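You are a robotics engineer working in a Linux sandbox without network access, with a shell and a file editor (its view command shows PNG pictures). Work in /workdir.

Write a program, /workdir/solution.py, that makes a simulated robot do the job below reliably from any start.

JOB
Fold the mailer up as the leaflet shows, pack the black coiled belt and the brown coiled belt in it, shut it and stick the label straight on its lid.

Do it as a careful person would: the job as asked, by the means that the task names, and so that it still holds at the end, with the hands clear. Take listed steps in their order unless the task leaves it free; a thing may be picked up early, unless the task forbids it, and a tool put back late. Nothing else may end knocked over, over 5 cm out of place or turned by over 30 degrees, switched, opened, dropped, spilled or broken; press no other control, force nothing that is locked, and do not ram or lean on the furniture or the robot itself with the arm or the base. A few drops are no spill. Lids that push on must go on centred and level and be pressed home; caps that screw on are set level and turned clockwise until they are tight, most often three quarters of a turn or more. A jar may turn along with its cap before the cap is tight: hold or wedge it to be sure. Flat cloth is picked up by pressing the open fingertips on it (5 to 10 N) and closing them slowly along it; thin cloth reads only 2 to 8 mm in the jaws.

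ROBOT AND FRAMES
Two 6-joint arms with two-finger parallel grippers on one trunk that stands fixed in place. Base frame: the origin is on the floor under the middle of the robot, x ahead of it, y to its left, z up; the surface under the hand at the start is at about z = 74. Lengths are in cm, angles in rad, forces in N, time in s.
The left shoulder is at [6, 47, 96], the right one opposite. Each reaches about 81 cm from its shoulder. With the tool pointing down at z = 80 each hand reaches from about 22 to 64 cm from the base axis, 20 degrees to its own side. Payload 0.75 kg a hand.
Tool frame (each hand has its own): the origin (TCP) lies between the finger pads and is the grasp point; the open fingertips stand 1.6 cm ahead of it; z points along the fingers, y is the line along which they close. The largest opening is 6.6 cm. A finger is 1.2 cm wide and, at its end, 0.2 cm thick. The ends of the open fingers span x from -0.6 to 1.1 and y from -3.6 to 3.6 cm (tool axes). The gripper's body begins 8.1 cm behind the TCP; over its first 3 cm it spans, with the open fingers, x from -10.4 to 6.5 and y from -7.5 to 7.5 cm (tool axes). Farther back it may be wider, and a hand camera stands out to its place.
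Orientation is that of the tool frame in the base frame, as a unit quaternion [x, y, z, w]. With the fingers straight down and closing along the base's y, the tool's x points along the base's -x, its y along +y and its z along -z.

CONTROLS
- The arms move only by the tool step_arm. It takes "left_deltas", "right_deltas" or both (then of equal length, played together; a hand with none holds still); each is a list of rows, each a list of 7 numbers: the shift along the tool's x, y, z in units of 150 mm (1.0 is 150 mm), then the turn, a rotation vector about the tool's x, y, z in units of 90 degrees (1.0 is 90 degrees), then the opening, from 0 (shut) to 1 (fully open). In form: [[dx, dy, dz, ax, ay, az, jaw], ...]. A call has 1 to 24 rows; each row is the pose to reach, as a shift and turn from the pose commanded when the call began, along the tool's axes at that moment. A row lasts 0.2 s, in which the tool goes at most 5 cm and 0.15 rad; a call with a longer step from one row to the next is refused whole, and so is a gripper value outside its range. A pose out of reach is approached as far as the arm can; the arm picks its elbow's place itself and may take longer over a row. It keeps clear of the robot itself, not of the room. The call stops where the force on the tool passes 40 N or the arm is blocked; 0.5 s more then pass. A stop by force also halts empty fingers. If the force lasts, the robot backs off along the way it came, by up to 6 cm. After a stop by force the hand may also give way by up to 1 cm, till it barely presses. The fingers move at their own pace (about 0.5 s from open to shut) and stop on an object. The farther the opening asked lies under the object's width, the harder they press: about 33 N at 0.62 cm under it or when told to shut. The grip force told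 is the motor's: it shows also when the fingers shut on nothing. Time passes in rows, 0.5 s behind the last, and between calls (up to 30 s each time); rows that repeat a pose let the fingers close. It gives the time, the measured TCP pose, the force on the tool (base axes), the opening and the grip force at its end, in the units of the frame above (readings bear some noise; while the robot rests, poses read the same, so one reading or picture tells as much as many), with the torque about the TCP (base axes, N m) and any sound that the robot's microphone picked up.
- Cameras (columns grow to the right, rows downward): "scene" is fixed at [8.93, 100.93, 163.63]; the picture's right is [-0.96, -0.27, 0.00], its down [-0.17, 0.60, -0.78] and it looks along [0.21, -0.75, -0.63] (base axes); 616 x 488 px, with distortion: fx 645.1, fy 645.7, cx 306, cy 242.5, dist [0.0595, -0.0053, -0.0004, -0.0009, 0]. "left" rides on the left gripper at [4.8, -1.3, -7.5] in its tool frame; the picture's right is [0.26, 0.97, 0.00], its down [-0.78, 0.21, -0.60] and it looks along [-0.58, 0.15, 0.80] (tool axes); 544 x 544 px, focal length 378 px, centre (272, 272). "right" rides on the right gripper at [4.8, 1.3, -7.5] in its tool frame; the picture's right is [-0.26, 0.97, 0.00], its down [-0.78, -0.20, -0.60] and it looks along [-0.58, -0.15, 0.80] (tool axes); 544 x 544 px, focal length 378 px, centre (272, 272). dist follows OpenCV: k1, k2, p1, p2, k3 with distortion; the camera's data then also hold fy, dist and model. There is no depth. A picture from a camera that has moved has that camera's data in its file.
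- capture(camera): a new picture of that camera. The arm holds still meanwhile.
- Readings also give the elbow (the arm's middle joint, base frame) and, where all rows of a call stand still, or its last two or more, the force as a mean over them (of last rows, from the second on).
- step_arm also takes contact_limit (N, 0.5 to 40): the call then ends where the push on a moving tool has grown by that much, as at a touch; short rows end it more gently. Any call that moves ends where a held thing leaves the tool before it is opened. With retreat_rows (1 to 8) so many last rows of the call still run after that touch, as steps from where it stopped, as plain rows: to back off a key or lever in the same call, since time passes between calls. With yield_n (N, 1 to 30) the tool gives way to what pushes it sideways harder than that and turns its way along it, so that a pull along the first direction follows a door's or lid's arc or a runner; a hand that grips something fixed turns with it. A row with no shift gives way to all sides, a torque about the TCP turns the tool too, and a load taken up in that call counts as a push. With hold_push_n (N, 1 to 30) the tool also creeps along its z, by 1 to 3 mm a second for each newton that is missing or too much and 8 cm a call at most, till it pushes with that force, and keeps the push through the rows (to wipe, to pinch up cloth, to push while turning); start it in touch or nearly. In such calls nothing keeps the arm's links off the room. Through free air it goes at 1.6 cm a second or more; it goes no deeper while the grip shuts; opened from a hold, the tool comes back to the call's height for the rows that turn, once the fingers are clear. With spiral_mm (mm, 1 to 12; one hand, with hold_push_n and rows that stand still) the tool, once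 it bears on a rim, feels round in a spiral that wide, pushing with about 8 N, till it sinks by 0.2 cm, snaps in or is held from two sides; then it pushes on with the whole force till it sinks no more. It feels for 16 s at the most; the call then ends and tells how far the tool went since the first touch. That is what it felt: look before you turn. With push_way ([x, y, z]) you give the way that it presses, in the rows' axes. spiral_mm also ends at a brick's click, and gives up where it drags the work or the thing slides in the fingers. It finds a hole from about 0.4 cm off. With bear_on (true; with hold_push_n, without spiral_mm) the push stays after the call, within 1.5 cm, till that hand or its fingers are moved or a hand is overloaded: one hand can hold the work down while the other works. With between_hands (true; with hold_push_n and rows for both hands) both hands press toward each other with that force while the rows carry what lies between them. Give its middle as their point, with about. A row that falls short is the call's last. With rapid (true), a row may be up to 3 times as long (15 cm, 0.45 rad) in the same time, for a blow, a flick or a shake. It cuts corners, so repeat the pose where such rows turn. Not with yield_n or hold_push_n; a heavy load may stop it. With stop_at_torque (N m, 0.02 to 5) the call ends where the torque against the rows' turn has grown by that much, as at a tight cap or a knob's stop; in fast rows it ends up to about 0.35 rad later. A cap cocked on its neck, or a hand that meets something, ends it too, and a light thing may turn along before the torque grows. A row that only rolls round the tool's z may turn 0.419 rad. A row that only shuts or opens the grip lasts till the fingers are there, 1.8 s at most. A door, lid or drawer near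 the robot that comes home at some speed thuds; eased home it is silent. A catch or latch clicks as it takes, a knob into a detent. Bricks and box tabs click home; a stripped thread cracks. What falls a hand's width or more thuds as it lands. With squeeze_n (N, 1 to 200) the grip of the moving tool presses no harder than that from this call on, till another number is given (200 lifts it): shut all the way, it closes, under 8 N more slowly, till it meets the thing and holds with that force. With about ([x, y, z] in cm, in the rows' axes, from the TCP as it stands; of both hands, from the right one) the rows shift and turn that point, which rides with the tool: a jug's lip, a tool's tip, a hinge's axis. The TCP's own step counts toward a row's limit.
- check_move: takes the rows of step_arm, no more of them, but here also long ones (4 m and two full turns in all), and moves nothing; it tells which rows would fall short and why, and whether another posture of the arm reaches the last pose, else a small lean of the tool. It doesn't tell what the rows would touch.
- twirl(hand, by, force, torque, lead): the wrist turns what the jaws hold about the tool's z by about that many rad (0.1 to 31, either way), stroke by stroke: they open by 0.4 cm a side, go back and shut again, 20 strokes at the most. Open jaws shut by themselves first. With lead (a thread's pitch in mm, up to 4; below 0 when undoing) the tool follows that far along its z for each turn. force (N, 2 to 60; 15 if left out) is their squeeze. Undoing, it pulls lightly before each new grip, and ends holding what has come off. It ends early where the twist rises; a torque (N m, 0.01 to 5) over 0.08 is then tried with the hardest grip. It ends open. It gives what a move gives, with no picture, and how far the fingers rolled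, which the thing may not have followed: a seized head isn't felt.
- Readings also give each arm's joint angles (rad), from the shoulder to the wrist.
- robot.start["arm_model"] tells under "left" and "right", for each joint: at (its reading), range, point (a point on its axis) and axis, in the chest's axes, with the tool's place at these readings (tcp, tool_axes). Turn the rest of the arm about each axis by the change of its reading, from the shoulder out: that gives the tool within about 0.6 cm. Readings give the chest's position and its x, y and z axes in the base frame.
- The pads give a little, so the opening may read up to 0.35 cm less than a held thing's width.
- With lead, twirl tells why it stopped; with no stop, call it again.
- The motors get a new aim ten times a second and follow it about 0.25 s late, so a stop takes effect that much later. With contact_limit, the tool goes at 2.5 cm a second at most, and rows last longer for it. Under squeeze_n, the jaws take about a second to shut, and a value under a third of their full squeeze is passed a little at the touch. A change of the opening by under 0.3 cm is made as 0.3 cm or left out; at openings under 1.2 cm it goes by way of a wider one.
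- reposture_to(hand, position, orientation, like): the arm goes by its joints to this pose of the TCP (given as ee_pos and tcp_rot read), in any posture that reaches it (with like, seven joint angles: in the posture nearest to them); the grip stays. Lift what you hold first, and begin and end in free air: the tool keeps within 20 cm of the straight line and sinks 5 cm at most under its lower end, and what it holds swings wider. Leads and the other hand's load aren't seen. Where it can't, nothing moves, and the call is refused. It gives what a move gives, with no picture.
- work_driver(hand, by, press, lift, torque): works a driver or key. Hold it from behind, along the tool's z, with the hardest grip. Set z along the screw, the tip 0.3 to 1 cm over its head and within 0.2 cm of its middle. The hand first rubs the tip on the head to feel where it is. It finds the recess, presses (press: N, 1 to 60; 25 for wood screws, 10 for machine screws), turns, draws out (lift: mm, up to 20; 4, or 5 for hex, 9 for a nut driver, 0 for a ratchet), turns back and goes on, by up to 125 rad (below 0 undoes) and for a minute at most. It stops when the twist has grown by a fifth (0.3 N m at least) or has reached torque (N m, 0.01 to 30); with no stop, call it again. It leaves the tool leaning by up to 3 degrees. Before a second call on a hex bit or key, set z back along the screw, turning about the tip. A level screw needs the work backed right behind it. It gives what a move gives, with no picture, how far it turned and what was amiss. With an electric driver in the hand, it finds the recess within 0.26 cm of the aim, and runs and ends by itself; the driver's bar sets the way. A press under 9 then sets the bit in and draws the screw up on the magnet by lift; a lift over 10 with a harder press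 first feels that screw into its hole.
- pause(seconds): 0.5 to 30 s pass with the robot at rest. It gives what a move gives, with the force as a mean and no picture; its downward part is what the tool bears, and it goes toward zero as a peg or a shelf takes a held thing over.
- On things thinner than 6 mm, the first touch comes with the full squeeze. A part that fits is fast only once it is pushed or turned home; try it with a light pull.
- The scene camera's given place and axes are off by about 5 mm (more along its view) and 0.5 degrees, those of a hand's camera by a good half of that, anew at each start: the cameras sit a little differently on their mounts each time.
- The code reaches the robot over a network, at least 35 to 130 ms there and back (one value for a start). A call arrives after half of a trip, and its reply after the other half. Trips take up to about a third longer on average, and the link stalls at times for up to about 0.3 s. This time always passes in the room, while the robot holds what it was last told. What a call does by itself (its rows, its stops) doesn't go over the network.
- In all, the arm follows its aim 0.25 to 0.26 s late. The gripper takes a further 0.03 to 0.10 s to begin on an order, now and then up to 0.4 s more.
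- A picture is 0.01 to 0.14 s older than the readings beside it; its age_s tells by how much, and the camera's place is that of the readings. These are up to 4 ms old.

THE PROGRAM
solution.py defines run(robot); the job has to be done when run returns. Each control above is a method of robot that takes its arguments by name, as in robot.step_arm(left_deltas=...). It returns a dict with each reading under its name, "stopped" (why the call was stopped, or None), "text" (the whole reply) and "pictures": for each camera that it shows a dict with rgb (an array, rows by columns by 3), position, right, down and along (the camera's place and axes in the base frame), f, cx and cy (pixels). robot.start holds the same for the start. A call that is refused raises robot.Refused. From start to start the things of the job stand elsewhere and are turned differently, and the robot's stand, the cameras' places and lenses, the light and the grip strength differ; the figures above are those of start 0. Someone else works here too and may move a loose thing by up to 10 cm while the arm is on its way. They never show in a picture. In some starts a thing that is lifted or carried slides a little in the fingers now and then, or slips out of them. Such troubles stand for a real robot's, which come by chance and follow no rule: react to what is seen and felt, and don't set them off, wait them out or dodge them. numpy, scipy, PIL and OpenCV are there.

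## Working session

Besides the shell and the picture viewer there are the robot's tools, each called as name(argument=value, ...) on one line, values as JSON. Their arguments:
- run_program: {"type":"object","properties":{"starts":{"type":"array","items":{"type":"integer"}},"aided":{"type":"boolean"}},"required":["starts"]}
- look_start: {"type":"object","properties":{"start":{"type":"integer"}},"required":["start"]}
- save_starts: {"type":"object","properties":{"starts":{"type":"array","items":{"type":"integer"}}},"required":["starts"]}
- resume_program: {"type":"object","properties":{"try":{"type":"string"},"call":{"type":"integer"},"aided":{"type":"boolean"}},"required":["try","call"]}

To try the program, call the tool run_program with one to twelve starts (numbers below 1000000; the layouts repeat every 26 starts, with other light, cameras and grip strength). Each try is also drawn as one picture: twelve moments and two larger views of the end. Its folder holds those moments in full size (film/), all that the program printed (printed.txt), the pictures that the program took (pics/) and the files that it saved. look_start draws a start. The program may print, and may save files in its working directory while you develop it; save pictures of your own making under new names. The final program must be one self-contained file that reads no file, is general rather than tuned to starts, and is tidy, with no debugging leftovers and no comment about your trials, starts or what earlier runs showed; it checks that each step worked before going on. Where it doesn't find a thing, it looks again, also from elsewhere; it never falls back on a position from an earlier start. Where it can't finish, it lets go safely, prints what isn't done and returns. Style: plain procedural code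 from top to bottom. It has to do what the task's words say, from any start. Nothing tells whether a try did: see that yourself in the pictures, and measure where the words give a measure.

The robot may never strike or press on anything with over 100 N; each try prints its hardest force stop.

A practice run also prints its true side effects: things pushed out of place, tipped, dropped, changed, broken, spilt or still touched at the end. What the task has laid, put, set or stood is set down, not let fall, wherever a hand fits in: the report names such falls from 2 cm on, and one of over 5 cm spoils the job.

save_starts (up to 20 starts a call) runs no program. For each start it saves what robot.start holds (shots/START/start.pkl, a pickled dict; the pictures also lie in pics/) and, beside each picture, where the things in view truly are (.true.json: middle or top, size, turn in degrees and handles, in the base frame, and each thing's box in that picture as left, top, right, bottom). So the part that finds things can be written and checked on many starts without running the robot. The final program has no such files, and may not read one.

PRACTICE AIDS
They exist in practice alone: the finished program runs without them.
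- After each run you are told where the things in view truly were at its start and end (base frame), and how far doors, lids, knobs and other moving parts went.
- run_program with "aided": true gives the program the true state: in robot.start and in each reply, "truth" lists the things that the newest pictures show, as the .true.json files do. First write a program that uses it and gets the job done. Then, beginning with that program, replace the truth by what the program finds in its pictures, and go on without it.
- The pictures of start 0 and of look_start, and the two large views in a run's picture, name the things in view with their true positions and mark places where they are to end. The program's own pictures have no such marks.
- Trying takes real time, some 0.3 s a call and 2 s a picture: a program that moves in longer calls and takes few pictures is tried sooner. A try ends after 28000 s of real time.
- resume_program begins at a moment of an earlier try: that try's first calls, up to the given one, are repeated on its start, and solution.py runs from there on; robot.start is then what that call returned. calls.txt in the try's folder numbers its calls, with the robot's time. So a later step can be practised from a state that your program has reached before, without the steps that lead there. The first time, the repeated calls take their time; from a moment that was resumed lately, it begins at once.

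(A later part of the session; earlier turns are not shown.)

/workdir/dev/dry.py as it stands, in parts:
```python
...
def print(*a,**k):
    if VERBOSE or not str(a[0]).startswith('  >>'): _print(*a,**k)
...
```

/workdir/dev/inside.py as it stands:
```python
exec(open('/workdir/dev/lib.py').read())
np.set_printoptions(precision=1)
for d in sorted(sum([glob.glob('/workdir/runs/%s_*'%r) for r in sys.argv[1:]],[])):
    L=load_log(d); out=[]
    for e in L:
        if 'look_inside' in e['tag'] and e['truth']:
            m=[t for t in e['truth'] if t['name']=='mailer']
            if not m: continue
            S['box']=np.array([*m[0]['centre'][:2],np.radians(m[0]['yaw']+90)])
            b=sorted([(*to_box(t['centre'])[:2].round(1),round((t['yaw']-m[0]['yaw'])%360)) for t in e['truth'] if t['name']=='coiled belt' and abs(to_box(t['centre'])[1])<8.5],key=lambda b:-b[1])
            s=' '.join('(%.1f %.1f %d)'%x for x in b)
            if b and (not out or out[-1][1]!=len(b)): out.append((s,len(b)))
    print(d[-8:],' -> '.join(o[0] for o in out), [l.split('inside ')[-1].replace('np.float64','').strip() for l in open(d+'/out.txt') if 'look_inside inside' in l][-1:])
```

```bash
cd /workdir && cat src/y_main.py && cat src/f_hold.py && cat src/z_dev.py
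```

```text
# ---------------------------------------------------------------- the job

TO_PACK = ('black', 'brown')


def works(what, step, *args):
    """Whether a step goes through without a mishap."""
    try:
        step(*args)
    except (Trouble, S['robot'].Refused) as trouble:
        print(f'Trying to {what}: {trouble}')
        return False
    return True


def back_off(h):
    release(h)
    move(step=1.5, options=dict(squeeze_n=200), **{h: drawn_back(S[h]['goal'], 5)})
    park(h)


def clear_hands():
    """Let go of the mailer and of a belt, and draw both hands back."""
    for h in HANDS:
        for _ in range(3):
            if works(f'draw the {h} hand back', back_off, h):
                break


def recover():
    """After a mishap, draw back and look at the mailer afresh from both sides; without it there is no going on."""
    clear_hands()
    if 'room' not in S:
        return
    seen = False
    for h in HANDS[::-1]:
        if not S[h]['holds']:
            found = works('see the mailer', observe, h)
            if not found or not works(f'park the {h} hand', park, h):
                clear_hands()
            seen = seen or found
    if not seen:
        raise Trouble('the mailer is nowhere to be seen')


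def ensure(what, done, step, *args):
    """Try a step, harder each time, until it is seen to be done."""
    for S['effort'] in (0, 1, 2, 3, 3, 3, 3, 3):
        if done():
            return
        if not works(what, step, *args):
            recover()
    if not done():
        raise Trouble('could not ' + what)


def look_around():
    move(step=4, left=park_pose('left'), right=park_pose('right'))
    start = [view_of(name, pic) for name, pic in S['robot'].start['pictures'].items()]
    S['box'] = find_blank(overview(S['effort']) if S['effort'] else start)
    if S['box'] is None:
        raise Trouble('the flat mailer is not seen')
    if not survey(calibrate() + overview(S['effort'])):
        raise Trouble('the label or a belt is not seen')
    map_room()


def get_ready():
    ensure('find the things', lambda: 'room' in S, look_around)
    busy = busy_area()
    for colour in sorted(TO_PACK, key=lambda colour: -busy.query(S['belts'][colour])[0]):
        place = parking_place(colour, busy)
        ensure(f'put the {colour} belt aside', lambda: np.linalg.norm(S['belts'][colour] - place) < 1
               or busy.query(S['belts'][colour])[0] > 4.2, move_belt, colour, place)
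    if not works('see the mailer', observe, 'left'):
        recover()


def lock_side(h):
    ensure(f'lock the {h} wall', lambda: h in S['locked'] and side_stands(h), build_side, h)


def fold_first_corner():
    ensure('raise the back wall', lambda: S['fold']['back'] > 35, raise_back_wall)
    ensure('stand the front wall up', lambda: S['fold']['front'] > 78, stand_front_wall, 'left')
    ensure('stand the back wall up', lambda: S['fold']['back'] > 75, stand_back_wall, 'left')
    lock_side('left')


def fold_the_rest():
    lock_side('right')
    for h in HANDS[::-1]:
        ensure(f'fold the {h} wing', lambda: angle(h, 'tuck') > 52 and angle(h, 'wing') > 86, fold_lid_flaps, h)


def fold_mailer():
    fold_first_corner()
    fold_the_rest()


def make_room_to_finish():
    take_over('right')
    make_room((release, 'right'), (lower_into_mailer, 'left', 3.1), (lower_into_mailer, 'left', -3.1),
              (shut_mailer, 'left'), (lay_label, 'right'), (press_label, 'left'))
    release('right')
    park('right')
    observe('left')
    S['placed'] = True


def pack_belts():
    ensure('make room for packing', lambda: 'placed' in S, make_room_to_finish)
    for colour in TO_PACK:
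        ensure(f'pack the {colour} belt', lambda: colour in S['inside'], pack_belt, colour)


def shut_lid():
    ensure('shut the lid', lambda: S['fold']['lid'] > 86 and S['fold']['tuck'] > 75, shut_mailer, 'left')


def label_lid():
    ensure('stick the label on', lambda: S['stuck'], stick_label)


def run(robot):
    begin(robot)
    steps = [('finding the things', get_ready), ('folding the mailer', fold_mailer), ('packing the belts', pack_belts),
             ('shutting the lid', shut_lid), ('sticking the label on', label_lid)]
    try:
        while steps:
            steps[0][1]()
            steps.pop(0)
    except Exception as trouble:
        print(f'Giving up: {trouble}.  Not done: {", ".join(what for what, _ in steps)}.')
        if S['right']['holds'] == 'label':
            works('put the label back', put_back_label, 'right')
    clear_hands()
# ---------------------------------------------------------------- holding the mailer

def raised(pose, by):
    return pose._replace(p=pose.p + by * Z, push=np.zeros(3))


def drawn_back(pose, by):
    return pose._replace(p=pose.p - by * pose.R[:, 2], push=np.zeros(3))


def touch_down(h, point, R, jaw, finger=0):
    """Set a fingertip on the surface at a point; returns the height at which it reads there."""
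    level = np.array(point, float) + (0.48 * abs(R[2, 0]) + 0.28 * abs(R[2, 1])) * Z
    travel(h, at(h, level + 3 * Z, R, jaw, finger))
    move(**{h: at(h, level + 1.2 * Z, R, jaw, finger)})
    lag = tip(h, finger)[2] - level[2] - 1.2
    for depth in (0.3, 0.6, 0.9):
        move(step=0.4, **{h: at(h, level - (depth + lag) * Z, R, jaw, finger)})
        if tip(h, finger)[2] > level[2] - depth + 0.12 or 'rehearsal' in S:
            break
    note('touch', lag, depth, tip(h, finger)[2] - level[2]) if depth > 0.3 else 0
    return tip(h, finger)[2]


def hold(h, point, R, force, jaw=0.0):
    """Press the mailer on the table with the fingertips."""
    if not S[h]['holds']:
        level = touch_down(h, point, R, jaw)
        move(**{h: at(h, [*point[:2], level], R, jaw, push=-force * Z)})
        S[h]['holds'] = 'press'


def lift_off(h, height=3.0):
    goal, S[h]['holds'] = S[h]['goal'], None
    move(**{h: [raised(goal, 0), raised(goal, 1), raised(goal, height)]})


def pinch(h, pose, jaw, run):
    """Come along the fingers to a pose, with them so far open, and shut them."""
    travel(h, drawn_back(pose._replace(jaw=jaw), run))
    move(step=1.2, rest=2, **{h: [pose._replace(jaw=jaw), pose]})
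    S[h]['holds'] = 'pinch'


def let_go(h, jaw, run=5):
    goal, S[h]['holds'] = drawn_back(S[h]['goal'], 0), None
    move(**{h: [goal, goal._replace(jaw=jaw), goal._replace(jaw=jaw), drawn_back(goal._replace(jaw=jaw), run)]})


def grip_side_wall(h):
    """Hold the mailer by a finished side wall."""
    if S[h]['holds'] != 'pinch':
        pinch(h, at(h, [-1.3, 8.48, 4.5], leaning(-44, 0)), 0.5, 6)
        move(**{h: S[h]['goal']._replace(push=-20 * Z)})


def release(h):
    if S[h]['holds'] == 'pinch':
        let_go(h, 0.5, 6)
    elif S[h]['holds'] == 'belt':
        put_back_belt(h)
    elif S[h]['holds'] == 'press':
        lift_off(h)


# ---------------------------------------------------------------- shifting the mailer

def sliding_push(h, a, b):
    """The push of a fingertip that slides the mailer from a to b; an arm that draws in needs more of it."""
    way = (b - a) / max(1, np.linalg.norm(b - a))
    return (0.3 * way - Z) * (17 - 4 * way @ unit((a - shoulder(h)) * [1, 1, 0]))


def carry(place):
    """Take the mailer along with the hands that hold it."""
    boxes, ways = np.linspace(S['box'], place, 7), {}
    for h in HANDS:
        if S[h]['holds']:
            goal = S[h]['goal']
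            points = carried(goal.p[None], boxes)[:, 0]
            push = sliding_push(h, points[0], points[-1]) * (S[h]['holds'] == 'press')
            ways[h] = [Pose(p, rot(2, box[2] - boxes[0, 2]) @ goal.R, goal.jaw, push) for p, box in zip(points, boxes)]
            if S[h]['holds'] == 'pinch':
                ways[h].append(ways[h][-1]._replace(push=goal.push))
    S['box'] = place
    move(step=0.9, **ways)


def drag(place):
    """Slide and turn the mailer with a fingertip of each hand pressed on its flat parts, if there is room for them."""
    for h in HANDS:
        release(h)
        park(h)
    path, card = np.linspace(S['box'], place, 7), mailer_points()
    walls = cKDTree(card[card[:, 2] > TABLE + 1])

    def cost(h, point, R):
        pose = at(h, point, R)
        points = hand_points(pose)[::2]
        swept = carried(points, path)
        return (strain_at(h, [pose, raised(pose, 4)], path).max() + cramp(hand_gap(swept).min(), 2)
                + 0.1 * lack(trunk_gap(swept).min(), 5) + cramp(edge_gap(carried(pose.p[None], path)).min(), 3.5)
                + cramp(walls.query(points, distance_upper_bound=2)[0].min(), 2) + 0.3 * (R[2, 2] + 1) + 1 / point[1]
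                + cramp((SIDE[h] * to_box(points)[:, 1]).min(), 1.5))
    grips = {h: min(((h, [x, y, CARD], leaning(ahead, aside, closing))
                     for x in (-3, 0, 3) for y in (6.5, 12, 18)[:3 if angle(h, 'outer') + angle(h, 'inner') < 10 else 1]
                     for ahead in (-25, -8, 10) for aside in (0, 15, 30) for closing in range(-135, 181, 45)),
                    key=lambda grip: cost(*grip)) for h in HANDS}
    note('drag', *[(grip[1][:2], round(cost(*grip), 1)) for grip in grips.values()])
    if max(cost(*grip) for grip in grips.values()) > 8:
        return False
    for grip in grips.values():
        hold(*grip, 15)
    carry(place)
    for _ in range(3):
        lags = {h: (S[h]['goal'].p - true_pose(h)[0]) * [1, 1, 0] for h in HANDS}
        if max(map(np.linalg.norm, lags.values())) > 0.45:
            move(rest=1, **{h: S[h]['goal']._replace(push=S[h]['goal'].push + 2 * lags[h].clip(-1, 1)) for h in HANDS})
    note('lags', *[to_box(S[h]['goal'].p) - to_box(true_pose(h)[0]) for h in HANDS], *[S[h]['goal'].push for h in HANDS])
    for h in HANDS:
        lift_off(h, 4)
    park('right')
    return True


def make_room(*steps, rounds=3):
    """Shift the mailer, if need be, to where some steps can be done."""
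    if 'rehearsal' in S and not S['rehearsal']['sliding']:
        return
    for _ in range(rounds):
        place = best_place(steps, [(fold_the_rest if S['locked'] else fold_first_corner,)])[1]
        if place is S['box']:
            return
        holder = next((h for h in HANDS if S[h]['holds'] == 'pinch'), None)
        if 'rehearsal' in S:
            for S['box'] in np.linspace(S['box'], place, 7):
                S['rehearsal']['card'].append(mailer_points())
            return
        if holder:
            park(OTHER[holder])
            carry(place)
        elif not drag(place):
            return
        observe(OTHER[holder or 'right'])


def take_over(h):
    """Let this hand alone hold the mailer, by its side wall."""
    if S[h]['holds'] != 'pinch':
        make_room((release, OTHER[h]), (grip_side_wall, h))
        release(OTHER[h])
        grip_side_wall(h)
        observe(OTHER[h])


# ---------------------------------------------------------------- bending panels

def own(h, name):
    """A panel's full name; of a pair, the one on this hand's side is meant."""
    return name if name in PANELS else h + ' ' + name


def angle(h, name):
    return S['fold'][own(h, name)]


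def bent(h, fold):
    return {**S['fold'], **{own(h, name): a for name, a in fold.items()}}


def expect(h, fold):
    S['fold'] = bent(h, fold)


def spot(h, name, point, fold):
    """Where a point of the flat blank is at these crease angles, in the terms of `at`."""
    return mirror(h) @ folded(own(h, name), mirror(h) @ point, bent(h, fold))


def axes(h, name, fold):
    """How a panel is turned at these crease angles, in the terms of `at`."""
    return mirror(h) @ panel_pose(own(h, name), bent(h, fold))[0] @ mirror(h)


def bend(h, folds, pose_for, step=1.5):
    """Move the hand as `pose_for` says while the creases go through these angles."""
    way, last = [], {name: angle(h, name) for fold in folds for name in fold}
    for fold in folds:
        stages = [{name: a + u * (fold.get(name, a) - a) for name, a in last.items()} for u in np.arange(1, 7) / 6]
        way, last = way + [pose_for(stage) for stage in stages], stages[-1]
    expect(h, last)
    move(step=step, **{h: way})


def pinched(h, name, point, R):
    """For `bend`: the shut hand keeps its place and its axes on a panel."""
    return lambda fold: at(h, spot(h, name, point, fold), axes(h, name, fold) @ R)


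def pitched(out, pitch, finger, side=0):
    """Tool axes that close along `out` and lean that way, with the given finger as the outer one."""
    along = out * sin(pitch) + Z * cos(pitch)
    return frame(-along * cos(side) - np.cross(Z, out) * sin(side), finger * (out * cos(pitch) - Z * sin(pitch)))


def pry(h, foot, out, reach, finger, top, force):
    """Bend a flat panel up to an angle with a fingertip that presses on its edge, so that it stays a little raised.

    `foot` lies under the crease, and the edge lies `reach` from it along `out`.  The finger pushes towards the
    other hand, which braces itself against it, so that the mailer neither turns nor slides.
    """
    foot, R = np.array([*foot, 0.0]), pitched(out, 9, finger)
    foot = foot + touch_down(h, foot + (reach + 0.8) * out, R, 0.7, finger) * Z
    other = S[OTHER[h]]['goal']
    held, across = mirror(h) @ to_box(other.p + other.R @ tip_in_tool(0, 0)) - foot, np.cross(Z, out)
    skew = held @ across / (reach - held @ out) * across

    def radial(a):
        return cos(a) * out + sin(a) * Z

    def on_arc(a, r, push=(0, 0, 0)):
        return at(h, foot + r * radial(a), R, 0.7, finger, push)

    def radius():
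        d = tip(h, finger) - foot
        return np.hypot(d[2], d @ out)
    braced = other._replace(push=other.push + max(5, force - 9) * box_axes() @ mirror(h) @ (out - skew))
    move(step=0.3, **{h: [on_arc(0, reach - 0.1, f * (skew - out) - 10 * Z) for f in (force / 2, force)],
                      OTHER[h]: [other, braced]})
    edge = radius()
    for a in np.linspace(0, top, int(top / 11) + 1)[1:]:
        push = 3 * radial(a + 90) + force * np.interp(a, [38, 80], [1, 0.45]) * (cos(a) * skew - radial(a))
        move(step=0.25, rest=2, **{h: on_arc(a, edge - 0.1, push)})
        if radius() < reach - 0.8:
            break
    note('pry', edge - reach, a, radius() - edge)
    move(step=1, **{h: [on_arc(a, edge + 0.3), on_arc(a, edge + 1.3), on_arc(35, reach + 2.5)], OTHER[h]: other})


def scoop(h, foot, out, reach, finger, pitch, depth, side=0):
    """Run the outer finger under a lifted edge and raise the panel till it lies on the pad."""
    foot, R = np.array([*foot, 0.0]), pitched(out, pitch, finger, side)
    level = touch_down(h, foot + (reach + 0.8) * out, R, 1.0, finger)
    along = sin(pitch) * out + cos(pitch) * Z
    way = [at(h, foot + (reach - 0.3) * out + level * Z, R, 1.0, finger, -3 * Z)]
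    for a in np.linspace(0, 90 - pitch, 7)[1:]:
        edge = foot + reach * (cos(a) * out + sin(a) * Z) + CARD / 2 * Z
        under = min(depth, (edge[2] - level) / cos(pitch))
        way.append(at(h, edge - under * along - 0.4 * (1 - a / (90 - pitch)) * out, R, 1.0, finger))
    move(step=0.6, **{h: way})


def do(h, holding, step, done, *later):
    """Unless it is done already: make room for a step, do it while the other hand holds, and see that it has worked."""
    S['effort'] = min(S['tries'].get((step.__name__, h), 0), 3)
    if done():
        return
    make_room((holding, OTHER[h]), (step, h), *((step, h) for step in later))
    holding(OTHER[h])
    S['tries'][step.__name__, h] = S['effort'] + 1
    step(h)
    observe(h)
    if not done():
        raise Trouble(step.__name__.replace('_', ' ') + ' did not work')




# ================================================================ development hooks
import pickle, sys, copy
np.set_printoptions(precision=2, suppress=True, linewidth=160)
LOG, MOVES, WARNED = [], [], {}
NAMES = {'front': 'front wall', 'back': 'back wall', 'lid': 'lid', 'tuck': 'tuck flap'}
for _h in HANDS:
    NAMES.update({_h + ' ' + a: _h + ' ' + b for a, b in (('front ear', 'front ear'), ('back ear', 'back ear'), ('wing', 'lid wing'), ('outer', 'outer wall'), ('top', 'wall top'), ('inner', 'inner wall'))})
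def dry(): return 'DRY' in globals()
_PLAIN = {'do', 'works', 'fold_first_corner', 'fold_the_rest', 'lock_side', 'note', 'peek', 'watch', 'track', 'make_room', 'place_cost', 'best_place', 'rehearse', 'move', 'send', 'go_on', 'look', 'tag', 'warn', 'run', '<module>', 'ensure', '<lambda>', '<listcomp>', '<dictcomp>', 'capture', 'step_arm', 'pause', 'check_path', 'bend', 'check_fold', 'observe', '_note', 'main'}
def tag(n=2):
    f = sys._getframe(1); names = []
    while f:
        if f.f_globals is globals() and f.f_code.co_name not in _PLAIN and not f.f_code.co_name.startswith('_'): names.append(f.f_code.co_name)
        f = f.f_back
    return '/'.join(names[:n][::-1])
def warn(kind, who, level=0, *rest):
    key = (kind, who[:1], tag(3).replace('fold_mailer/', ''))
    if key not in WARNED or level < WARNED[key][0]: WARNED[key] = (level, *rest)
class Spy:
    def __init__(s, robot): s.r = robot; s.start = robot.start; s.Refused = robot.Refused; s.n = 0; s.last = None
    def _note(s, reply):
        s.n += 1; s.last = reply
        if reply.get('truth'): S['truth'] = reply['truth']
        for k in reply if 'time_s' in reply and not dry() else ():
            if k not in s.start and not any(w in k for w in ('mean force', 'joints allow', 'truth', 'stops so far')):
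                print('  **', tag(), 't=%.0f' % reply['time_s'], k[:32], ':', str(reply[k])[:70])
        return reply
    def capture(s, **k): return s._note(s.r.capture(**k))
    def step_arm(s, **k): return s._note(s.r.step_arm(**k))
    def pause(s, **k): return s._note(s.r.pause(**k))
    def reposture_to(s, **k):
        print('  ** anchor', tag())
        try: return s._note(s.r.reposture_to(**k))
        except s.Refused as e: print('  ** refused', e); raise
_begin, _look, _send = begin, look, send
def begin(robot): _begin(Spy(robot))
def look(name):
    view = _look(name); reply = S['robot'].last
    if not dry():
        LOG.append(dict(name=name, jpg=cv2.imencode('.jpg', reply['pictures'][name]['rgb'], [cv2.IMWRITE_JPEG_QUALITY, 96, cv2.IMWRITE_JPEG_SAMPLING_FACTOR, cv2.IMWRITE_JPEG_SAMPLING_FACTOR_444])[1], pic={k: v for k, v in reply['pictures'][name].items() if k != 'rgb'},
                    view={k: v for k, v in view.items() if k not in ('rgb', 'grey', 'warm', 'other hand')}, fold=dict(S['fold']), white=S['white'][name], call=S['robot'].n,
                    truth=reply.get('truth'), box=np.array(S.get('box', [0, 0, 0])), tag=tag(3), t=S['reply']['time_s'], hands={h: (*true_pose(h), gap(h) / GAP) for h in HANDS}))
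    return view
def send(paths, options):
    if dry() and 'check_path' in globals():
        for h, path in paths.items(): check_path(h, path)
    out = _send(paths, options); reply = S['reply']
    MOVES.append({h: dict(sent=S[h]['sent'], read=read_pose(h), F=reply[h+'_contact_force'], gap=gap(h), goal=tuple(S[h]['goal']), true=true_pose(h), stopped=out[0], tag=tag(3), t=reply['time_s'], moved=h in paths, box=np.array(S.get('box', [0, 0, 0])), call=S['robot'].n) for h in HANDS})
    return out
def T():
    return {t['name']: t for t in S.get('truth') or S['robot'].start.get('truth') or []}
def now(name):
    return T().get('mailer ' + NAMES[name], {}).get('now', np.nan)
def true_box():
    m = T()['mailer']; return np.array([*m['centre'][:2], np.radians(m['yaw'] + 90)])
def short(n): return ''.join(w[0] for w in n.split()) if ' ' in n else n
def force(h):
    return mirror(h) @ box_axes().T @ np.array(S['reply'][h + '_contact_force'])
def save_state(name):
    d = {k: ({a: ('Pose', tuple(b)) if isinstance(b, Pose) else b for a, b in v.items()} if k in HANDS else v) for k, v in S.items() if k not in ('robot', 'reply', 'room')}
    d['calls'] = S['robot'].n
    pickle.dump(d, open(name + '.pkl', 'wb'))
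def load_state(path):
    S['flat'] = False; S.update(pickle.load(open(path, 'rb')))
    S['robot'].n = S.pop('calls')
    for h in HANDS:
        S[h] = {a: Pose(*b[1]) if isinstance(b, tuple) and isinstance(b[0], str) else b for a, b in S[h].items()}
        S[h]['goal'] = Pose(*S[h]['goal']); S[h].setdefault('adrift', False)
    for k, v in dict(inside={}, tries={}, laid=False, stuck=False).items(): S.setdefault(k, v)
    if 'leaflet' in S: map_room()
def resume(robot, path):
    spy = Spy(robot); spy.start = {**spy.start, **robot.pause(seconds=0.5)}; _begin(spy); load_state(path)
def dump():
    if not dry(): pickle.dump(LOG, open('log.pkl', 'wb')); pickle.dump(MOVES, open('moves.pkl', 'wb'))
def real(): return 'rehearsal' not in S
def note(*a):
    if real() and (not dry() or a[0] == 'drag'): print('  >>' if dry() else '   ', tag(), *[round(float(x), 2) if isinstance(x, (float, np.floating)) else x for x in a])
def truth_of(entries):
    seen = {}
    for e in entries:
        for t in e['truth'] or []:
            if t['name'] != 'coiled belt': seen[t['name']] = t
    fold = {n: seen['mailer ' + k]['now'] for n, k in NAMES.items() if 'mailer ' + k in seen}
    m = seen.get('mailer')
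    return fold, m and np.array([*m['centre'][:2], np.radians(m['yaw'] + 90)]), m and m['tilt'], seen
def fold_text(f): return ' '.join('%s=%.0f' % (short(n), a) for n, a in f.items() if abs(a) > 0.9)
def peek(what, h):
    if real() and not dry() and AIDED():
        look(h); f, b, tilt, _ = truth_of(LOG[-1:]); g = S[h]['goal']
        print('    peek', what, fold_text({n: a for n, a in f.items() if n.split()[-1] in PEEK and n.split()[0] != OTHER[h]}), 'F', force(h), 'gap', gap(h), 'off', mirror(h) @ (to_box(true_pose(h)[0]) - to_box(g.p)))
PEEK = ['lid', 'tuck', 'front', 'back', 'outer', 'top', 'inner', 'ear']
def AIDED(): return bool(S.get('truth') or S['robot'].start.get('truth'))
_track, _measure_belt, _calibrate, _best_place = track, measure_belt, calibrate, best_place
_agreement = agreement
def agreement(views, state):
    S['agreement'] = _agreement(views, state); return S['agreement']
def calibrate():
    views = _calibrate()
    if AIDED(): S['gauge'] = S['box'] - truth_of(LOG)[1]
    return views
def track(views):
    if dry(): return True
    before, old = dict(S['fold']), S['box']
    for e in LOG[-len(views):]: e['group'] = S['robot'].n; e['locked'] = set(S['locked'])
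    ok = _track(views)
    text = '' if S['agreement'] > 0.25 else ' AGREE %.2f' % S['agreement']
    if AIDED():
        f, b, tilt, _ = truth_of(LOG[-len(views):])
        if b is not None:
            b = b + S['gauge']; b[2] = old[2] + wrap(b[2] - old[2]); d = (S['box'] - b) * [1, 1, 57.3]
            if max(abs(d) / [0.4, 0.4, 1.5]) > 1: text += ' BOXERR %s' % np.round(d, 1)
        text += ''.join(' ERR:%s=%.0f/%.0f' % (short(n), S['fold'][n], a) for n, a in f.items() if abs(S['fold'][n] - a) > 9)
        if tilt: text += ' tilt %s' % tilt
    d = (S['box'] - old) * [1, 1, 57.3]
    print('%s t=%.0f #%d %s|' % (tag(), S['reply']['time_s'], S['robot'].n, 'moved %s ' % np.round(d, 1) if max(abs(d) / [0.5, 0.5, 1.8]) > 1 else ''), ' '.join('%s=%.0f' % (short(n), a) for n, a in S['fold'].items() if abs(a - before[n]) > 4), text)
    if 'peeled' in S and AIDED() and 'label' in truth_of(LOG[-2:])[3]:
        t = truth_of(LOG[-2:])[3]['label']; print('    label', to_box(np.array(t['centre']) + [*S['gauge'][:2], 0]), round(t['yaw'] + 90 - np.degrees(S['box'][2])), t['tilt'], t['foot_top_z'])
    save_state('s%d' % S['robot'].n)
    return ok
def measure_belt(view, place):
    if dry(): return place
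    LOG[-1]['belt'] = place
    return _measure_belt(view, place)
def best_place(steps, later=()):
    c, new = _best_place(steps, later)
    if real() and later and (new is not S['box'] or c > 0.5): print('  >>', steps[-1][0].__name__, *[s[1:] for s in steps[-1:]], np.round(new * [1, 1, 57.3], 1) if new is not S['box'] else 'stay', round(c, 2))
    return c, new
_out = open('out.txt', 'w') if __name__ != '__main__' else None
def print(*a, **k):
    import builtins, traceback; builtins.print(*a, **k, file=_out, flush=True)
    if str(a[0]).startswith('Giving'): builtins.print(traceback.format_exc()[-1200:], file=_out, flush=True)
```

```bash
cd /workdir && cat src/a_core.py && ls runs | tail -30
```

```text
"""Fold a roll-end mailer, pack two coiled belts in it, shut it and label it.

Lengths are in cm.  The box frame has its origin on the table under the middle of the
mailer's floor, X towards the lid, Y to the left and Z up.
"""
import copy
import re
from collections import namedtuple

import cv2
import numpy as np
from scipy.ndimage import distance_transform_edt, map_coordinates
from scipy.optimize import least_squares, minimize
from scipy.spatial import cKDTree
from scipy.spatial.transform import Rotation

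HANDS = ('left', 'right')
SIDE = {'left': 1, 'right': -1}
OTHER = {'left': 'right', 'right': 'left'}
TABLE = 74.0
X, Y, Z = np.eye(3)
S = {}
# A hand's true place and axes, its opening, and the force that it is to exert (base frame).
Pose = namedtuple('Pose', 'p R jaw push', defaults=[np.zeros(3)])


class Trouble(Exception):
    """A step did not work out."""


# ---------------------------------------------------------------- geometry

def unit(v):
    v = np.asarray(v, float)
    return v / np.linalg.norm(v)


def rot(axis, a):
    c, s = np.cos(a), np.sin(a)
    return np.array([[[1, 0, 0], [0, c, -s], [0, s, c]],
                     [[c, 0, s], [0, 1, 0], [-s, 0, c]],
                     [[c, -s, 0], [s, c, 0], [0, 0, 1]]][axis], float)


def turn(v):
    return cv2.Rodrigues(np.asarray(v, float))[0]


def turn_of(R):
    return Rotation.from_matrix(R).as_rotvec()


def frame(z, y):
    """Tool axes with the fingers along z that close as nearly along y as can be."""
    z = unit(z)
    y = unit(np.asarray(y, float) - z * np.dot(y, z))
    return np.column_stack([np.cross(y, z), y, z])


def wrap(a):
    return (a + np.pi) % (2 * np.pi) - np.pi


def sin(deg):
    return np.sin(np.radians(deg))


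def cos(deg):
    return np.cos(np.radians(deg))


DOWN = frame([0, 0, -1], [0, 1, 0])

# ---------------------------------------------------------------- arm model

UPPER, FORE, WRIST, KINK = 30.594, 30.0, 19.97, 0.1974
STIFFNESS = 100 * np.array([95, 300, 300, 70, 80, 80.0])
GAP = 6.59
TIP_X, TIP_Z = 0.31, 1.65


def shoulder(h):
    return np.array([6.0, 47.0 * SIDE[h], 96.0])


def forward(h, q):
    """TCP and tool axes at these joint angles."""
    waist = rot(2, q[0])
    fore = waist @ rot(1, q[1] + q[2])
    R = fore @ rot(2, q[3]) @ rot(1, q[4]) @ rot(2, q[5])
    upper = waist @ rot(1, q[1] + KINK)
    return shoulder(h) + UPPER * upper[:, 2] + FORE * fore[:, 2] + WRIST * R[:, 2], R


def inverse(h, p, R):
    """Joint angles (first axis) for a pose or an array of poses, elbow up and wrist bent forward."""
    x, y, z = np.moveaxis(p - WRIST * R[..., 2] - shoulder(h), -1, 0)
    d = np.clip(np.sqrt(x * x + y * y + z * z), 1, UPPER + FORE - 1e-3)
    q0 = np.arctan2(y, x)
    q1 = np.arctan2(np.hypot(x, y), z) - KINK - np.arccos((UPPER ** 2 + d * d - FORE ** 2) / (2 * UPPER * d))
    q2 = np.pi + KINK - np.arccos((UPPER ** 2 + FORE ** 2 - d * d) / (2 * UPPER * FORE))
    E = np.moveaxis(np.broadcast_to(R, (*x.shape, 3, 3)), (-2, -1), (0, 1))
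    out, side = np.cos(q0) * E[0] + np.sin(q0) * E[1], np.cos(q0) * E[1] - np.sin(q0) * E[0]
    under, along = np.cos(q1 + q2) * out - np.sin(q1 + q2) * E[2], np.sin(q1 + q2) * out + np.cos(q1 + q2) * E[2]
    return np.array([q0, q1, q2, np.arctan2(side[2], under[2]), np.arccos(np.clip(along[2], -1, 1)),
                     np.arctan2(along[1], -along[0])])


def slack(h, p, R):
    """How far a pose lies inside what the arm does well; below 0 it lies outside."""
    q = inverse(h, p, R)
    reach = np.linalg.norm(p - WRIST * R[..., 2] - shoulder(h), axis=-1)
    return np.min([(59.6 - reach) / 10, 1.15 - q[1], 2.95 - q[2], 2.6 - abs(q[3]), q[4] - 0.15, 2.1 - q[4],
                   2.95 - abs(q[5])], 0)


def joint_error(cal, q):
    """True joint angles minus their readings."""
    e = cal[:6].copy()
    e[1] += cal[12] * (np.sin(q[1] + KINK) - 0.7)
    e[2] += cal[13] * (np.sin(q[1] + q[2]) - 0.9)
    return e


def shoulder_load(q):
    return np.sin(q[1] + KINK) + 0.6 * np.sin(q[1] + q[2])


def sag(q):
    """How far the joints hang below their aim."""
    return np.array([0, 3.3 + 13 * shoulder_load(q), 5.5, 0, 0, 0]) / 1000


def read_pose(h):
    r = S['reply']
    return np.array(r[h + '_ee_pos'], float), Rotation.from_quat(r[h + '_tcp_rot']).as_matrix()


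def read_joints(h):
    return inverse(h, *read_pose(h))


def true_pose(h):
    """Where the hand really is, by the calibrated model."""
    if 'rehearsal' in S:
        return S[h]['goal'][:2]
    q = read_joints(h)
    return forward(h, q + joint_error(S[h]['cal'], q))


# ---------------------------------------------------------------- moving

def begin(robot):
    S.clear()
    S.update(robot=robot, reply=robot.start, fold=dict.fromkeys(PANELS, 0.0), white={}, belts={}, inside={},
             locked=set(), tries={}, flat=True, laid=False, stuck=False, clicks=0, effort=0)
    for h in HANDS:
        S[h] = dict(cal=np.zeros(14), goal=Pose(None, None, 1.0), holds=None)
        resync(h)


def resync(h):
    """At the start and after a stop the robot aims at about where the hand is."""
    q = read_joints(h)
    S[h].update(sent=forward(h, q - sag(q)), q=q, way=np.zeros(6), goal=Pose(*true_pose(h), S[h]['goal'].jaw),
                adrift=True)


def anchor(h):
    """Where the robot's aim is not known exactly, as after a stop or a row that fell short, give it anew as a whole."""
    if not S[h]['adrift']:
        return
    p, R = S[h]['sent']
    try:
        S['reply'] = S['robot'].reposture_to(hand=h, position=p.tolist(), like=S['reply'][h + '_joint angles'],
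                                             orientation=Rotation.from_matrix(R).as_quat().tolist())
    except S['robot'].Refused:
        return
    S[h]['adrift'] = False
    for hand in HANDS if S['reply']['stopped'] else ():
        resync(hand)


def command_for(h, pose):
    """What to ask for so that the hand truly gets to a pose and pushes there, for all friction and sag."""
    arm = S[h]
    q = inverse(h, pose.p, pose.R)
    q = q - joint_error(arm['cal'], q - arm['cal'][:6])
    if np.any(pose.push):
        ends = [p + TIP_Z * R[:, 2] for p, R in (forward(h, q + d) for d in 1e-4 * np.eye(7, 6))]
        q = q + (np.array(ends[:6]) - ends[6]) @ pose.push / 1e-4 / STIFFNESS
    arm['way'] = np.clip(arm['way'] + wrap(q - arm['q']) / 0.0015, -1, 1)
    arm['q'] = q
    friction = np.array([2.7, 4.5 + 7 * shoulder_load(q), 7.2, 2, 2.5, 2]) / 1000
    return forward(h, q + friction * arm['way'] - sag(q))


def between(a, b, t):
    return Pose(a.p + (b.p - a.p) * t, a.R @ turn(turn_of(a.R.T @ b.R) * t), a.jaw + (b.jaw - a.jaw) * t,
                a.push + (b.push - a.push) * t)


def rows_for(a, b, step):
    length, push = np.linalg.norm(b.p - a.p), np.linalg.norm(b.push - a.push)
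    return max(1, int(np.ceil(max(length / step, length / 4.2 + push / 4, abs(b.jaw - a.jaw) / 0.5,
                                  np.linalg.norm(turn_of(a.R.T @ b.R)) / min(0.11, 0.1 * step)))))


def shortfall(text):
    return max(map(float, re.findall(r'short by ([\d.]+) cm', text)), default=0)


def send(paths, options):
    """Play lists of up to 24 poses, one a row.  Returns why they were cut short, if so, and the rows played."""
    commands, rows = {}, {}
    for h, path in paths.items():
        p0, R0 = S[h]['sent']
        commands[h] = [command_for(h, pose) for pose in path]
        rows[h + '_deltas'] = [[*(R0.T @ (p - p0) / 15), *(turn_of(R0.T @ R) / (np.pi / 2)),
                                float(np.clip(pose.jaw, 0, 1))] for (p, R), pose in zip(commands[h], path)]
    reply = S['reply'] = S['robot'].step_arm(**rows, **options)
    S['clicks'] += 'click' in str(reply.get('heard'))
    short = {key.split()[0]: str(reply[key]) for key in reply if 'out of reach' in key}
    cut = reply['stopped'] or ' '.join(short.values())
    row = re.search(r'row (\d+)', cut)
    played = min(int(row.group(1)), len(path)) if row else len(path)
    for h in paths:
        S[h].update(sent=commands[h][played - 1], goal=paths[h][played - 1])
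    for h in HANDS:
        if reply['stopped'] or shortfall(short.get(h, '')) > 1 and not np.any(S[h]['goal'].push):
            resync(h)
        S[h]['adrift'] |= h in short
    return cut, played


def move(step=3.0, rest=0, options=None, tries=4, **ways):
    """Lead one hand or both through poses, by at most `step` cm a row, and stay for `rest` rows."""
    ways = {h: way if isinstance(way, list) else [way] for h, way in ways.items()}
    legs = max(len(way) for way in ways.values())
    ways = {h: [S[h]['goal']] + way + [way[-1]] * (legs - len(way)) for h, way in ways.items()}
    paths = {h: [] for h in ways}
    for k in range(legs):
        n = max(rows_for(way[k], way[k + 1], step) for way in ways.values())
        for h, way in ways.items():
            paths[h] += [between(way[k], way[k + 1], (i + 1) / n) for i in range(n)]
    for h, path in paths.items():
        path += [path[-1]] * rest
    if 'rehearsal' in S:
        for h, path in paths.items():
            S['rehearsal'][h] += path
            S[h]['goal'] = path[-1]
        return
    for first in range(0, len(path), 24):
        idle = {h: S[h]['goal'] for h in HANDS if h not in paths and np.any(S[h]['goal'].push)}
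        cut, played = send({h: path[first:first + 24] for h, path in paths.items()}, options or {})
        if cut:
            left = {h: path[first + played - 1:] for h, path in paths.items()}
            return go_on(cut, left, idle, step, options, tries - 1)


def go_on(cut, paths, idle, step, options, tries):
    """A stop takes the push off a resting hand too: put it back, and carry on if the cause is harmless."""
    if not tries:
        raise Trouble(cut)
    stopped = S['reply']['stopped']
    overloaded = [h for h in idle if stopped and f'({h} hand)' in stopped and 'force' in stopped]
    if stopped and idle:
        move(tries=tries, **{h: goal._replace(push=goal.push * (0.8 if h in overloaded else 1))
                             for h, goal in idle.items()})
    if shortfall(cut) > 1.5 or stopped and not overloaded and 'left the tool' not in stopped:
        raise Trouble(cut)
    if all(len(path) > 1 for path in paths.values()):
        move(step, 0, options, tries, **{h: path[1:] for h, path in paths.items()})


def wait(seconds):
    if 'rehearsal' not in S:
        S['reply'] = S['robot'].pause(seconds=seconds)


def gap(h):
    return S['reply'][h + '_finger_gap']


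# ---------------------------------------------------------------- the box frame

def box_axes():
    return rot(2, S['box'][2])


def to_base(point):
    return np.array([*S['box'][:2], TABLE]) + box_axes() @ np.asarray(point, float)


def to_box(point):
    return (np.asarray(point, float) - [*S['box'][:2], TABLE]) @ box_axes()


def tip_in_tool(jaw, finger):
    return np.array([TIP_X, finger * jaw * GAP / 2, TIP_Z])


def mirror(h):
    return np.diag([1.0, SIDE[h], 1.0])


def at(h, point, R, jaw=0.0, finger=0, push=(0, 0, 0)):
    """The pose that puts a fingertip (0: the middle of both) at a point of the box frame.

    All is given as for the left hand, and is mirrored for the right one.
    """
    M = mirror(h)
    R = box_axes() @ M @ R @ M
    return Pose(to_base(M @ point) - R @ tip_in_tool(jaw, SIDE[h] * finger), R, jaw, box_axes() @ M @ push)


def tip(h, finger=0):
    """Where a fingertip is now, in the terms of `at`."""
    p, R = true_pose(h)
    return mirror(h) @ to_box(p + R @ tip_in_tool(S[h]['goal'].jaw, SIDE[h] * finger))


def leaning(x, y, closing=90):
    """Tool axes of a hand whose wrist leans by so many degrees towards X and Y; it closes at an angle to X."""
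    return frame([-np.tan(np.radians(x)), -np.tan(np.radians(y)), -1], [cos(closing), sin(closing), 0])


# ---------------------------------------------------------------- the mailer's panels

CARD = 0.28


def both_sides(half):
    return half + [(x, -y) for x, y in half[::-1]]


def panel_table():
    """For each panel: its parent, a point of its crease, the way it points when flat, and its outline."""
    ear = [(5.5, 8.48), (5.5, 12.7), (5.9, 13.05), (9.25, 13.05), (10.63, 10.7), (10.78, 8.48)]
    wing = [(11.25, 7.7), (11.65, 9.2), (12.25, 10.1), (13.0, 10.9), (14.1, 11.75), (15.4, 12.55), (18.4, 12.55),
            (20.05, 7.7)]
    tuck = [(20.97, 7.2), (24.2, 7.2), (25.0, 7.0), (25.6, 6.55), (26.0, 5.9), (26.1, 5.3)]
    table = {'floor': (None, 0, Z, both_sides([(-5.15, 8.82), (5.15, 8.82)])),
             'front': ('floor', 5.15, -X, both_sides([(-11.0, 1.05), (-11.0, 8.48), (-5.15, 8.48)])),
             'back': ('floor', 5.15, X, both_sides([(5.15, 8.48), (11.06, 8.48)])),
             'lid': ('back', 11.06, X, both_sides([(11.06, 7.7), (20.97, 7.7)])),
             'tuck': ('lid', 20.97, X, both_sides(tuck))}
    for h, s in SIDE.items():
        for name, parent, crease, outline in (
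                ('front ear', 'front', 8.48, [(-x, y) for x, y in ear]), ('back ear', 'back', 8.48, ear),
                ('wing', 'lid', 7.7, wing),
                ('outer', 'floor', 8.82, [(-5.25, 8.82), (-5.25, 14.73), (5.25, 14.73), (5.25, 8.82)]),
                ('top', h + ' outer', 14.73, [(-4.85, 14.73), (-4.85, 15.4), (4.85, 15.4), (4.85, 14.73)]),
                ('inner', h + ' top', 15.4, [(-4.85, 15.4), (-4.55, 20.8), (4.55, 20.8), (4.85, 15.4)])):
            table[h + ' ' + name] = (parent, crease, s * Y, [(x, s * y) for x, y in outline])
    return table


PANELS = panel_table()


def panel_pose(name, fold):
    """The turn and shift that take a panel from where it lay flat to where the creases' angles put it."""
    parent, crease, way, _ = PANELS[name]
    if parent is None:
        return np.eye(3), np.zeros(3)
    R, t = panel_pose(parent, fold)
    hinge, bend = crease * way + CARD / 2 * Z, turn(np.radians(fold.get(name, 0)) * np.cross(way, Z))
    return R @ bend, R @ (hinge - bend @ hinge) + t


def folded(name, points, fold):
    R, t = panel_pose(name, fold)
    return np.asarray(points, float) @ R.T + t


096_start300
097_start288
098_start288
098_start314
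098_start315
098_start317
098_start321
098_start327
098_start328
098_start329
098_start330
098_start331
098_start332
098_start336
099_start1001
099_start1002
099_start1003
099_start1004
099_start1005
099_start1006
099_start1007
099_start1008
099_start1009
099_start1010
099_start1011
099_start1012
100_start1009
101_start1009
102_start1009
103_start1009
```

```bash
cd /workdir && cat > dev/presses.py <<'EOF'
import pickle, sys, glob, numpy as np
np.set_printoptions(precision=2, suppress=True, linewidth=170)
for d in sorted(sum((glob.glob('runs/%s_*' % r) for r in sys.argv[1:]), [])):
    try: M = pickle.load(open(d + '/moves.pkl', 'rb'))
    except Exception as e: continue
    out = []
    for m in M:
        e = m['left']
        if 'press_lid' in e['tag'] or 'press_label' in e['tag']:
            if e['moved'] and np.any(e['goal'][3]) :
                p, R = e['true']; jaw = e['goal'][2]
                t = p + R @ np.array([0.31, 0, 1.65])
                out.append('%s %.2f(F%.0f)' % ('L' if 'label' in e['tag'] else 'P', t[2] - 74, e['F'][2]))
    print(d[5:], *out)
EOF
python3 dev/presses.py 098 097 096 095; python3 dev/inside.py 098 2>&1 | tail -15; cat runs/10[1-3]_start1009/out.txt | grep -E 'pk|\*\*' | head -60
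```

```text
095_start280
096_start286 P 5.90(F13) P 5.93(F15) L 6.03(F14) L 5.89(F12) L 5.73(F10)
096_start287 P 5.95(F16) P 5.97(F15) L 6.09(F13) L 5.94(F14) L 5.79(F12)
096_start288
096_start290 P 6.00(F15) P 6.02(F14) L 6.01(F11) L 5.87(F12) L 5.76(F12)
096_start292 P 6.09(F16) P 6.09(F14) L 6.16(F15) L 6.00(F13) L 5.86(F14)
096_start293 P 5.99(F21) P 6.01(F18) L 6.10(F16) L 5.94(F18) L 5.79(F15)
096_start294 P 6.12(F13) P 6.08(F14) L 6.19(F12) L 6.05(F11) L 5.89(F11)
096_start296 P 6.01(F14) P 6.03(F14) L 6.08(F11) L 5.95(F12) L 5.78(F9)
096_start297 P 5.97(F14) P 5.95(F15) L 6.08(F10) L 5.92(F11) L 5.78(F11)
096_start298 P 6.19(F17) P 6.24(F16) L 6.22(F13) L 6.08(F14) L 5.96(F15)
096_start299 P 6.11(F16) P 6.10(F20) L 6.21(F12) L 6.04(F14) L 5.92(F13)
096_start300 P 6.05(F17) P 6.08(F16) L 6.13(F14) L 5.99(F13) L 5.86(F17)
097_start288
098_start288 P 6.06(F15) P 6.06(F18) L 6.11(F16) L 5.98(F14) L 5.84(F15)
098_start314 P 6.11(F16) P 6.17(F15) L 6.14(F15) L 5.99(F16) L 5.86(F13)
098_start315 P 6.01(F15) P 6.04(F13) L 6.14(F14) L 5.98(F16) L 5.83(F16)
098_start317 P 6.06(F16) P 6.08(F17) L 6.20(F16) L 6.06(F13) L 5.91(F14)
098_start321 P 6.03(F16) P 6.08(F17) L 6.09(F17) L 5.95(F15) L 5.80(F14)
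098_start327 P 6.10(F16) P 6.13(F16) L 6.16(F14) L 6.03(F14) L 5.90(F12)
098_start328 P 6.15(F14) P 6.14(F16) L 6.21(F13) L 6.06(F12) L 5.94(F13)
098_start329 P 6.17(F17) P 6.17(F17) L 6.21(F14) L 6.08(F15) L 5.94(F15)
098_start330 P 6.00(F18) P 6.03(F17) L 6.03(F16) L 5.88(F16) L 5.79(F15)
098_start331 P 6.02(F15) P 6.02(F15) L 6.10(F15) L 5.97(F15) L 5.79(F14)
098_start332 P 6.00(F21) P 6.05(F21) L 6.11(F14) L 5.92(F17) L 5.76(F16)
098_start336 P 6.08(F17) P 6.11(F18) L 6.05(F14) L 5.97(F14) L 5.86(F13)
start288 (1.2 3.2 267) -> (1.2 3.5 265) (1.2 -3.2 86) ["{'black': (3.25), 'brown': (-3.25)}"]
start314 (1.0 3.3 105) -> (1.0 3.6 104) (1.3 -3.3 86) ["{'black': (3.5), 'brown': (-3.25)}"]
start315 (1.0 3.4 247) -> (1.0 3.6 246) (1.1 -3.2 89) ["{'black': (3.25), 'brown': (-3.25)}"]
start317 (1.4 3.0 91) -> (1.6 3.7 88) (1.1 -3.1 262) ["{'black': (3.75), 'brown': (-3.25)}"]
start321 (1.8 3.5 102) -> (1.8 3.6 102) (1.4 -3.0 98) ["{'black': (3.5), 'brown': (-3.0)}"]
start327 (0.8 3.0 131) -> (1.0 3.5 127) (1.3 -3.5 76) ["{'black': (3.5), 'brown': (-3.5)}"]
start328 (0.8 3.3 278) -> (0.9 3.9 279) (1.2 -3.2 291) ["{'black': (4.0), 'brown': (-3.0)}"]
start329 (1.0 3.2 260) -> (1.1 3.7 261) (1.0 -3.2 267) ["{'black': (3.5), 'brown': (-3.0)}"]
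start330 (1.0 3.5 90) -> (1.1 3.5 89) (0.9 -3.2 257) ["{'black': (3.75), 'brown': (-2.5)}"]
start331 (0.9 3.3 306) -> (0.9 3.3 304) (1.2 -3.2 92) ["{'black': (3.25), 'brown': (-3.25)}"]
start332 (0.9 3.3 288) -> (0.9 3.5 287) (1.0 -3.2 87) ["{'black': (3.75), 'brown': (-3.0)}"]
start336 (0.8 2.9 274) -> (1.0 3.7 272) (1.2 -3.3 269) ["{'black': (3.5), 'brown': (-3.5)}"]
  ** anchor anchor/reposture_to
  ** anchor anchor/reposture_to
  pk start lid=-1 tuck=68 lw=99 rw=99 tips [-27.28  38.73  25.44] [-6.31 30.19 25.34] F [0.42 0.34 0.1 ] [ 3.41 -2.9   0.3 ] [-0.04 -0.27 -0.12]
  ** anchor anchor/reposture_to
  pk held lid=-1 tuck=68 lw=99 rw=99 tips [-0.19  8.05  6.21] [-6.41 30.28 25.28] F [ 3.03 -0.35 22.1 ] [ 2.11 -1.68 -0.5 ] [-0.04 -0.27 -0.12]
  pk creased lid=40 tuck=68 lw=99 rw=99 tips [-0.05  8.1   6.2 ] [-1.51 18.8  17.23] F [ 1.24 -0.67 22.1 ] [ 5.35 -3.06 -1.9 ] [-0.21 -0.28 -0.17]
  pk tucked lid=91 tuck=88 lw=99 rw=99 tips [-0.17  8.09  6.2 ] [-1.85 18.9  17.17] F [ 2.03 -1.59 23.1 ] [-0.4 -0.3  1.7] [-0.08 -0.25 -0.3 ]
  pk pressed lid=92 tuck=88 lw=99 rw=99 tips [-0.71 11.63  9.88] [-3.13  2.18  8.95] F [ 3.56 -2.18 -3.4 ] [ 0.16 -0.15 -4.3 ] None
  ** anchor anchor/reposture_to
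  ** anchor anchor/reposture_to
  pk press lid=79 tuck=99 lw=99 rw=105 tips [-26.65  39.4   25.27] [-3.35  4.9   8.01] F [ 2.25 -1.33  0.  ] [ 0.31 -3.63 14.2 ] [-0.21 -0.08 -0.78]
  pk press lid=79 tuck=99 lw=99 tips [-26.69  39.4   25.27] [-3.36  4.93  7.91] F [ 1.53 -0.6  -0.8 ] [ 1.6  -6.39 26.3 ] [-0.21  0.02 -0.78]
  pk press lid=80 tuck=98 lw=99 tips [-26.74  39.4   25.29] [-3.34 -0.04  7.83] F [ 1.33 -0.66  0.3 ] [ 1.82 -3.44 13.8 ] [-0.11  0.02 -0.78]
  pk press lid=81 tuck=98 lw=99 tips [-26.75  39.4   25.3 ] [-3.4  -0.05  7.65] F [ 1.37  0.29 -0.2 ] [ 3.71 -9.18 27.1 ] [-0.11  0.02 -0.78]
  pk press lid=81 tuck=97 lw=99 tips [-26.76  39.41  25.31] [-3.58 -5.01  7.54] F [ 0.82  0.03 -0.1 ] [ 1.15 -5.43 15.8 ] [-0.01 -0.08 -0.78]
  pk press lid=91 tuck=88 lw=99 tips [-26.76  39.41  25.32] [-3.79 -4.42  6.04] F [ 0.21  0.37 -0.4 ] [ 5.83 -9.06 21.9 ] [ 0.39 -0.38  0.22]
```

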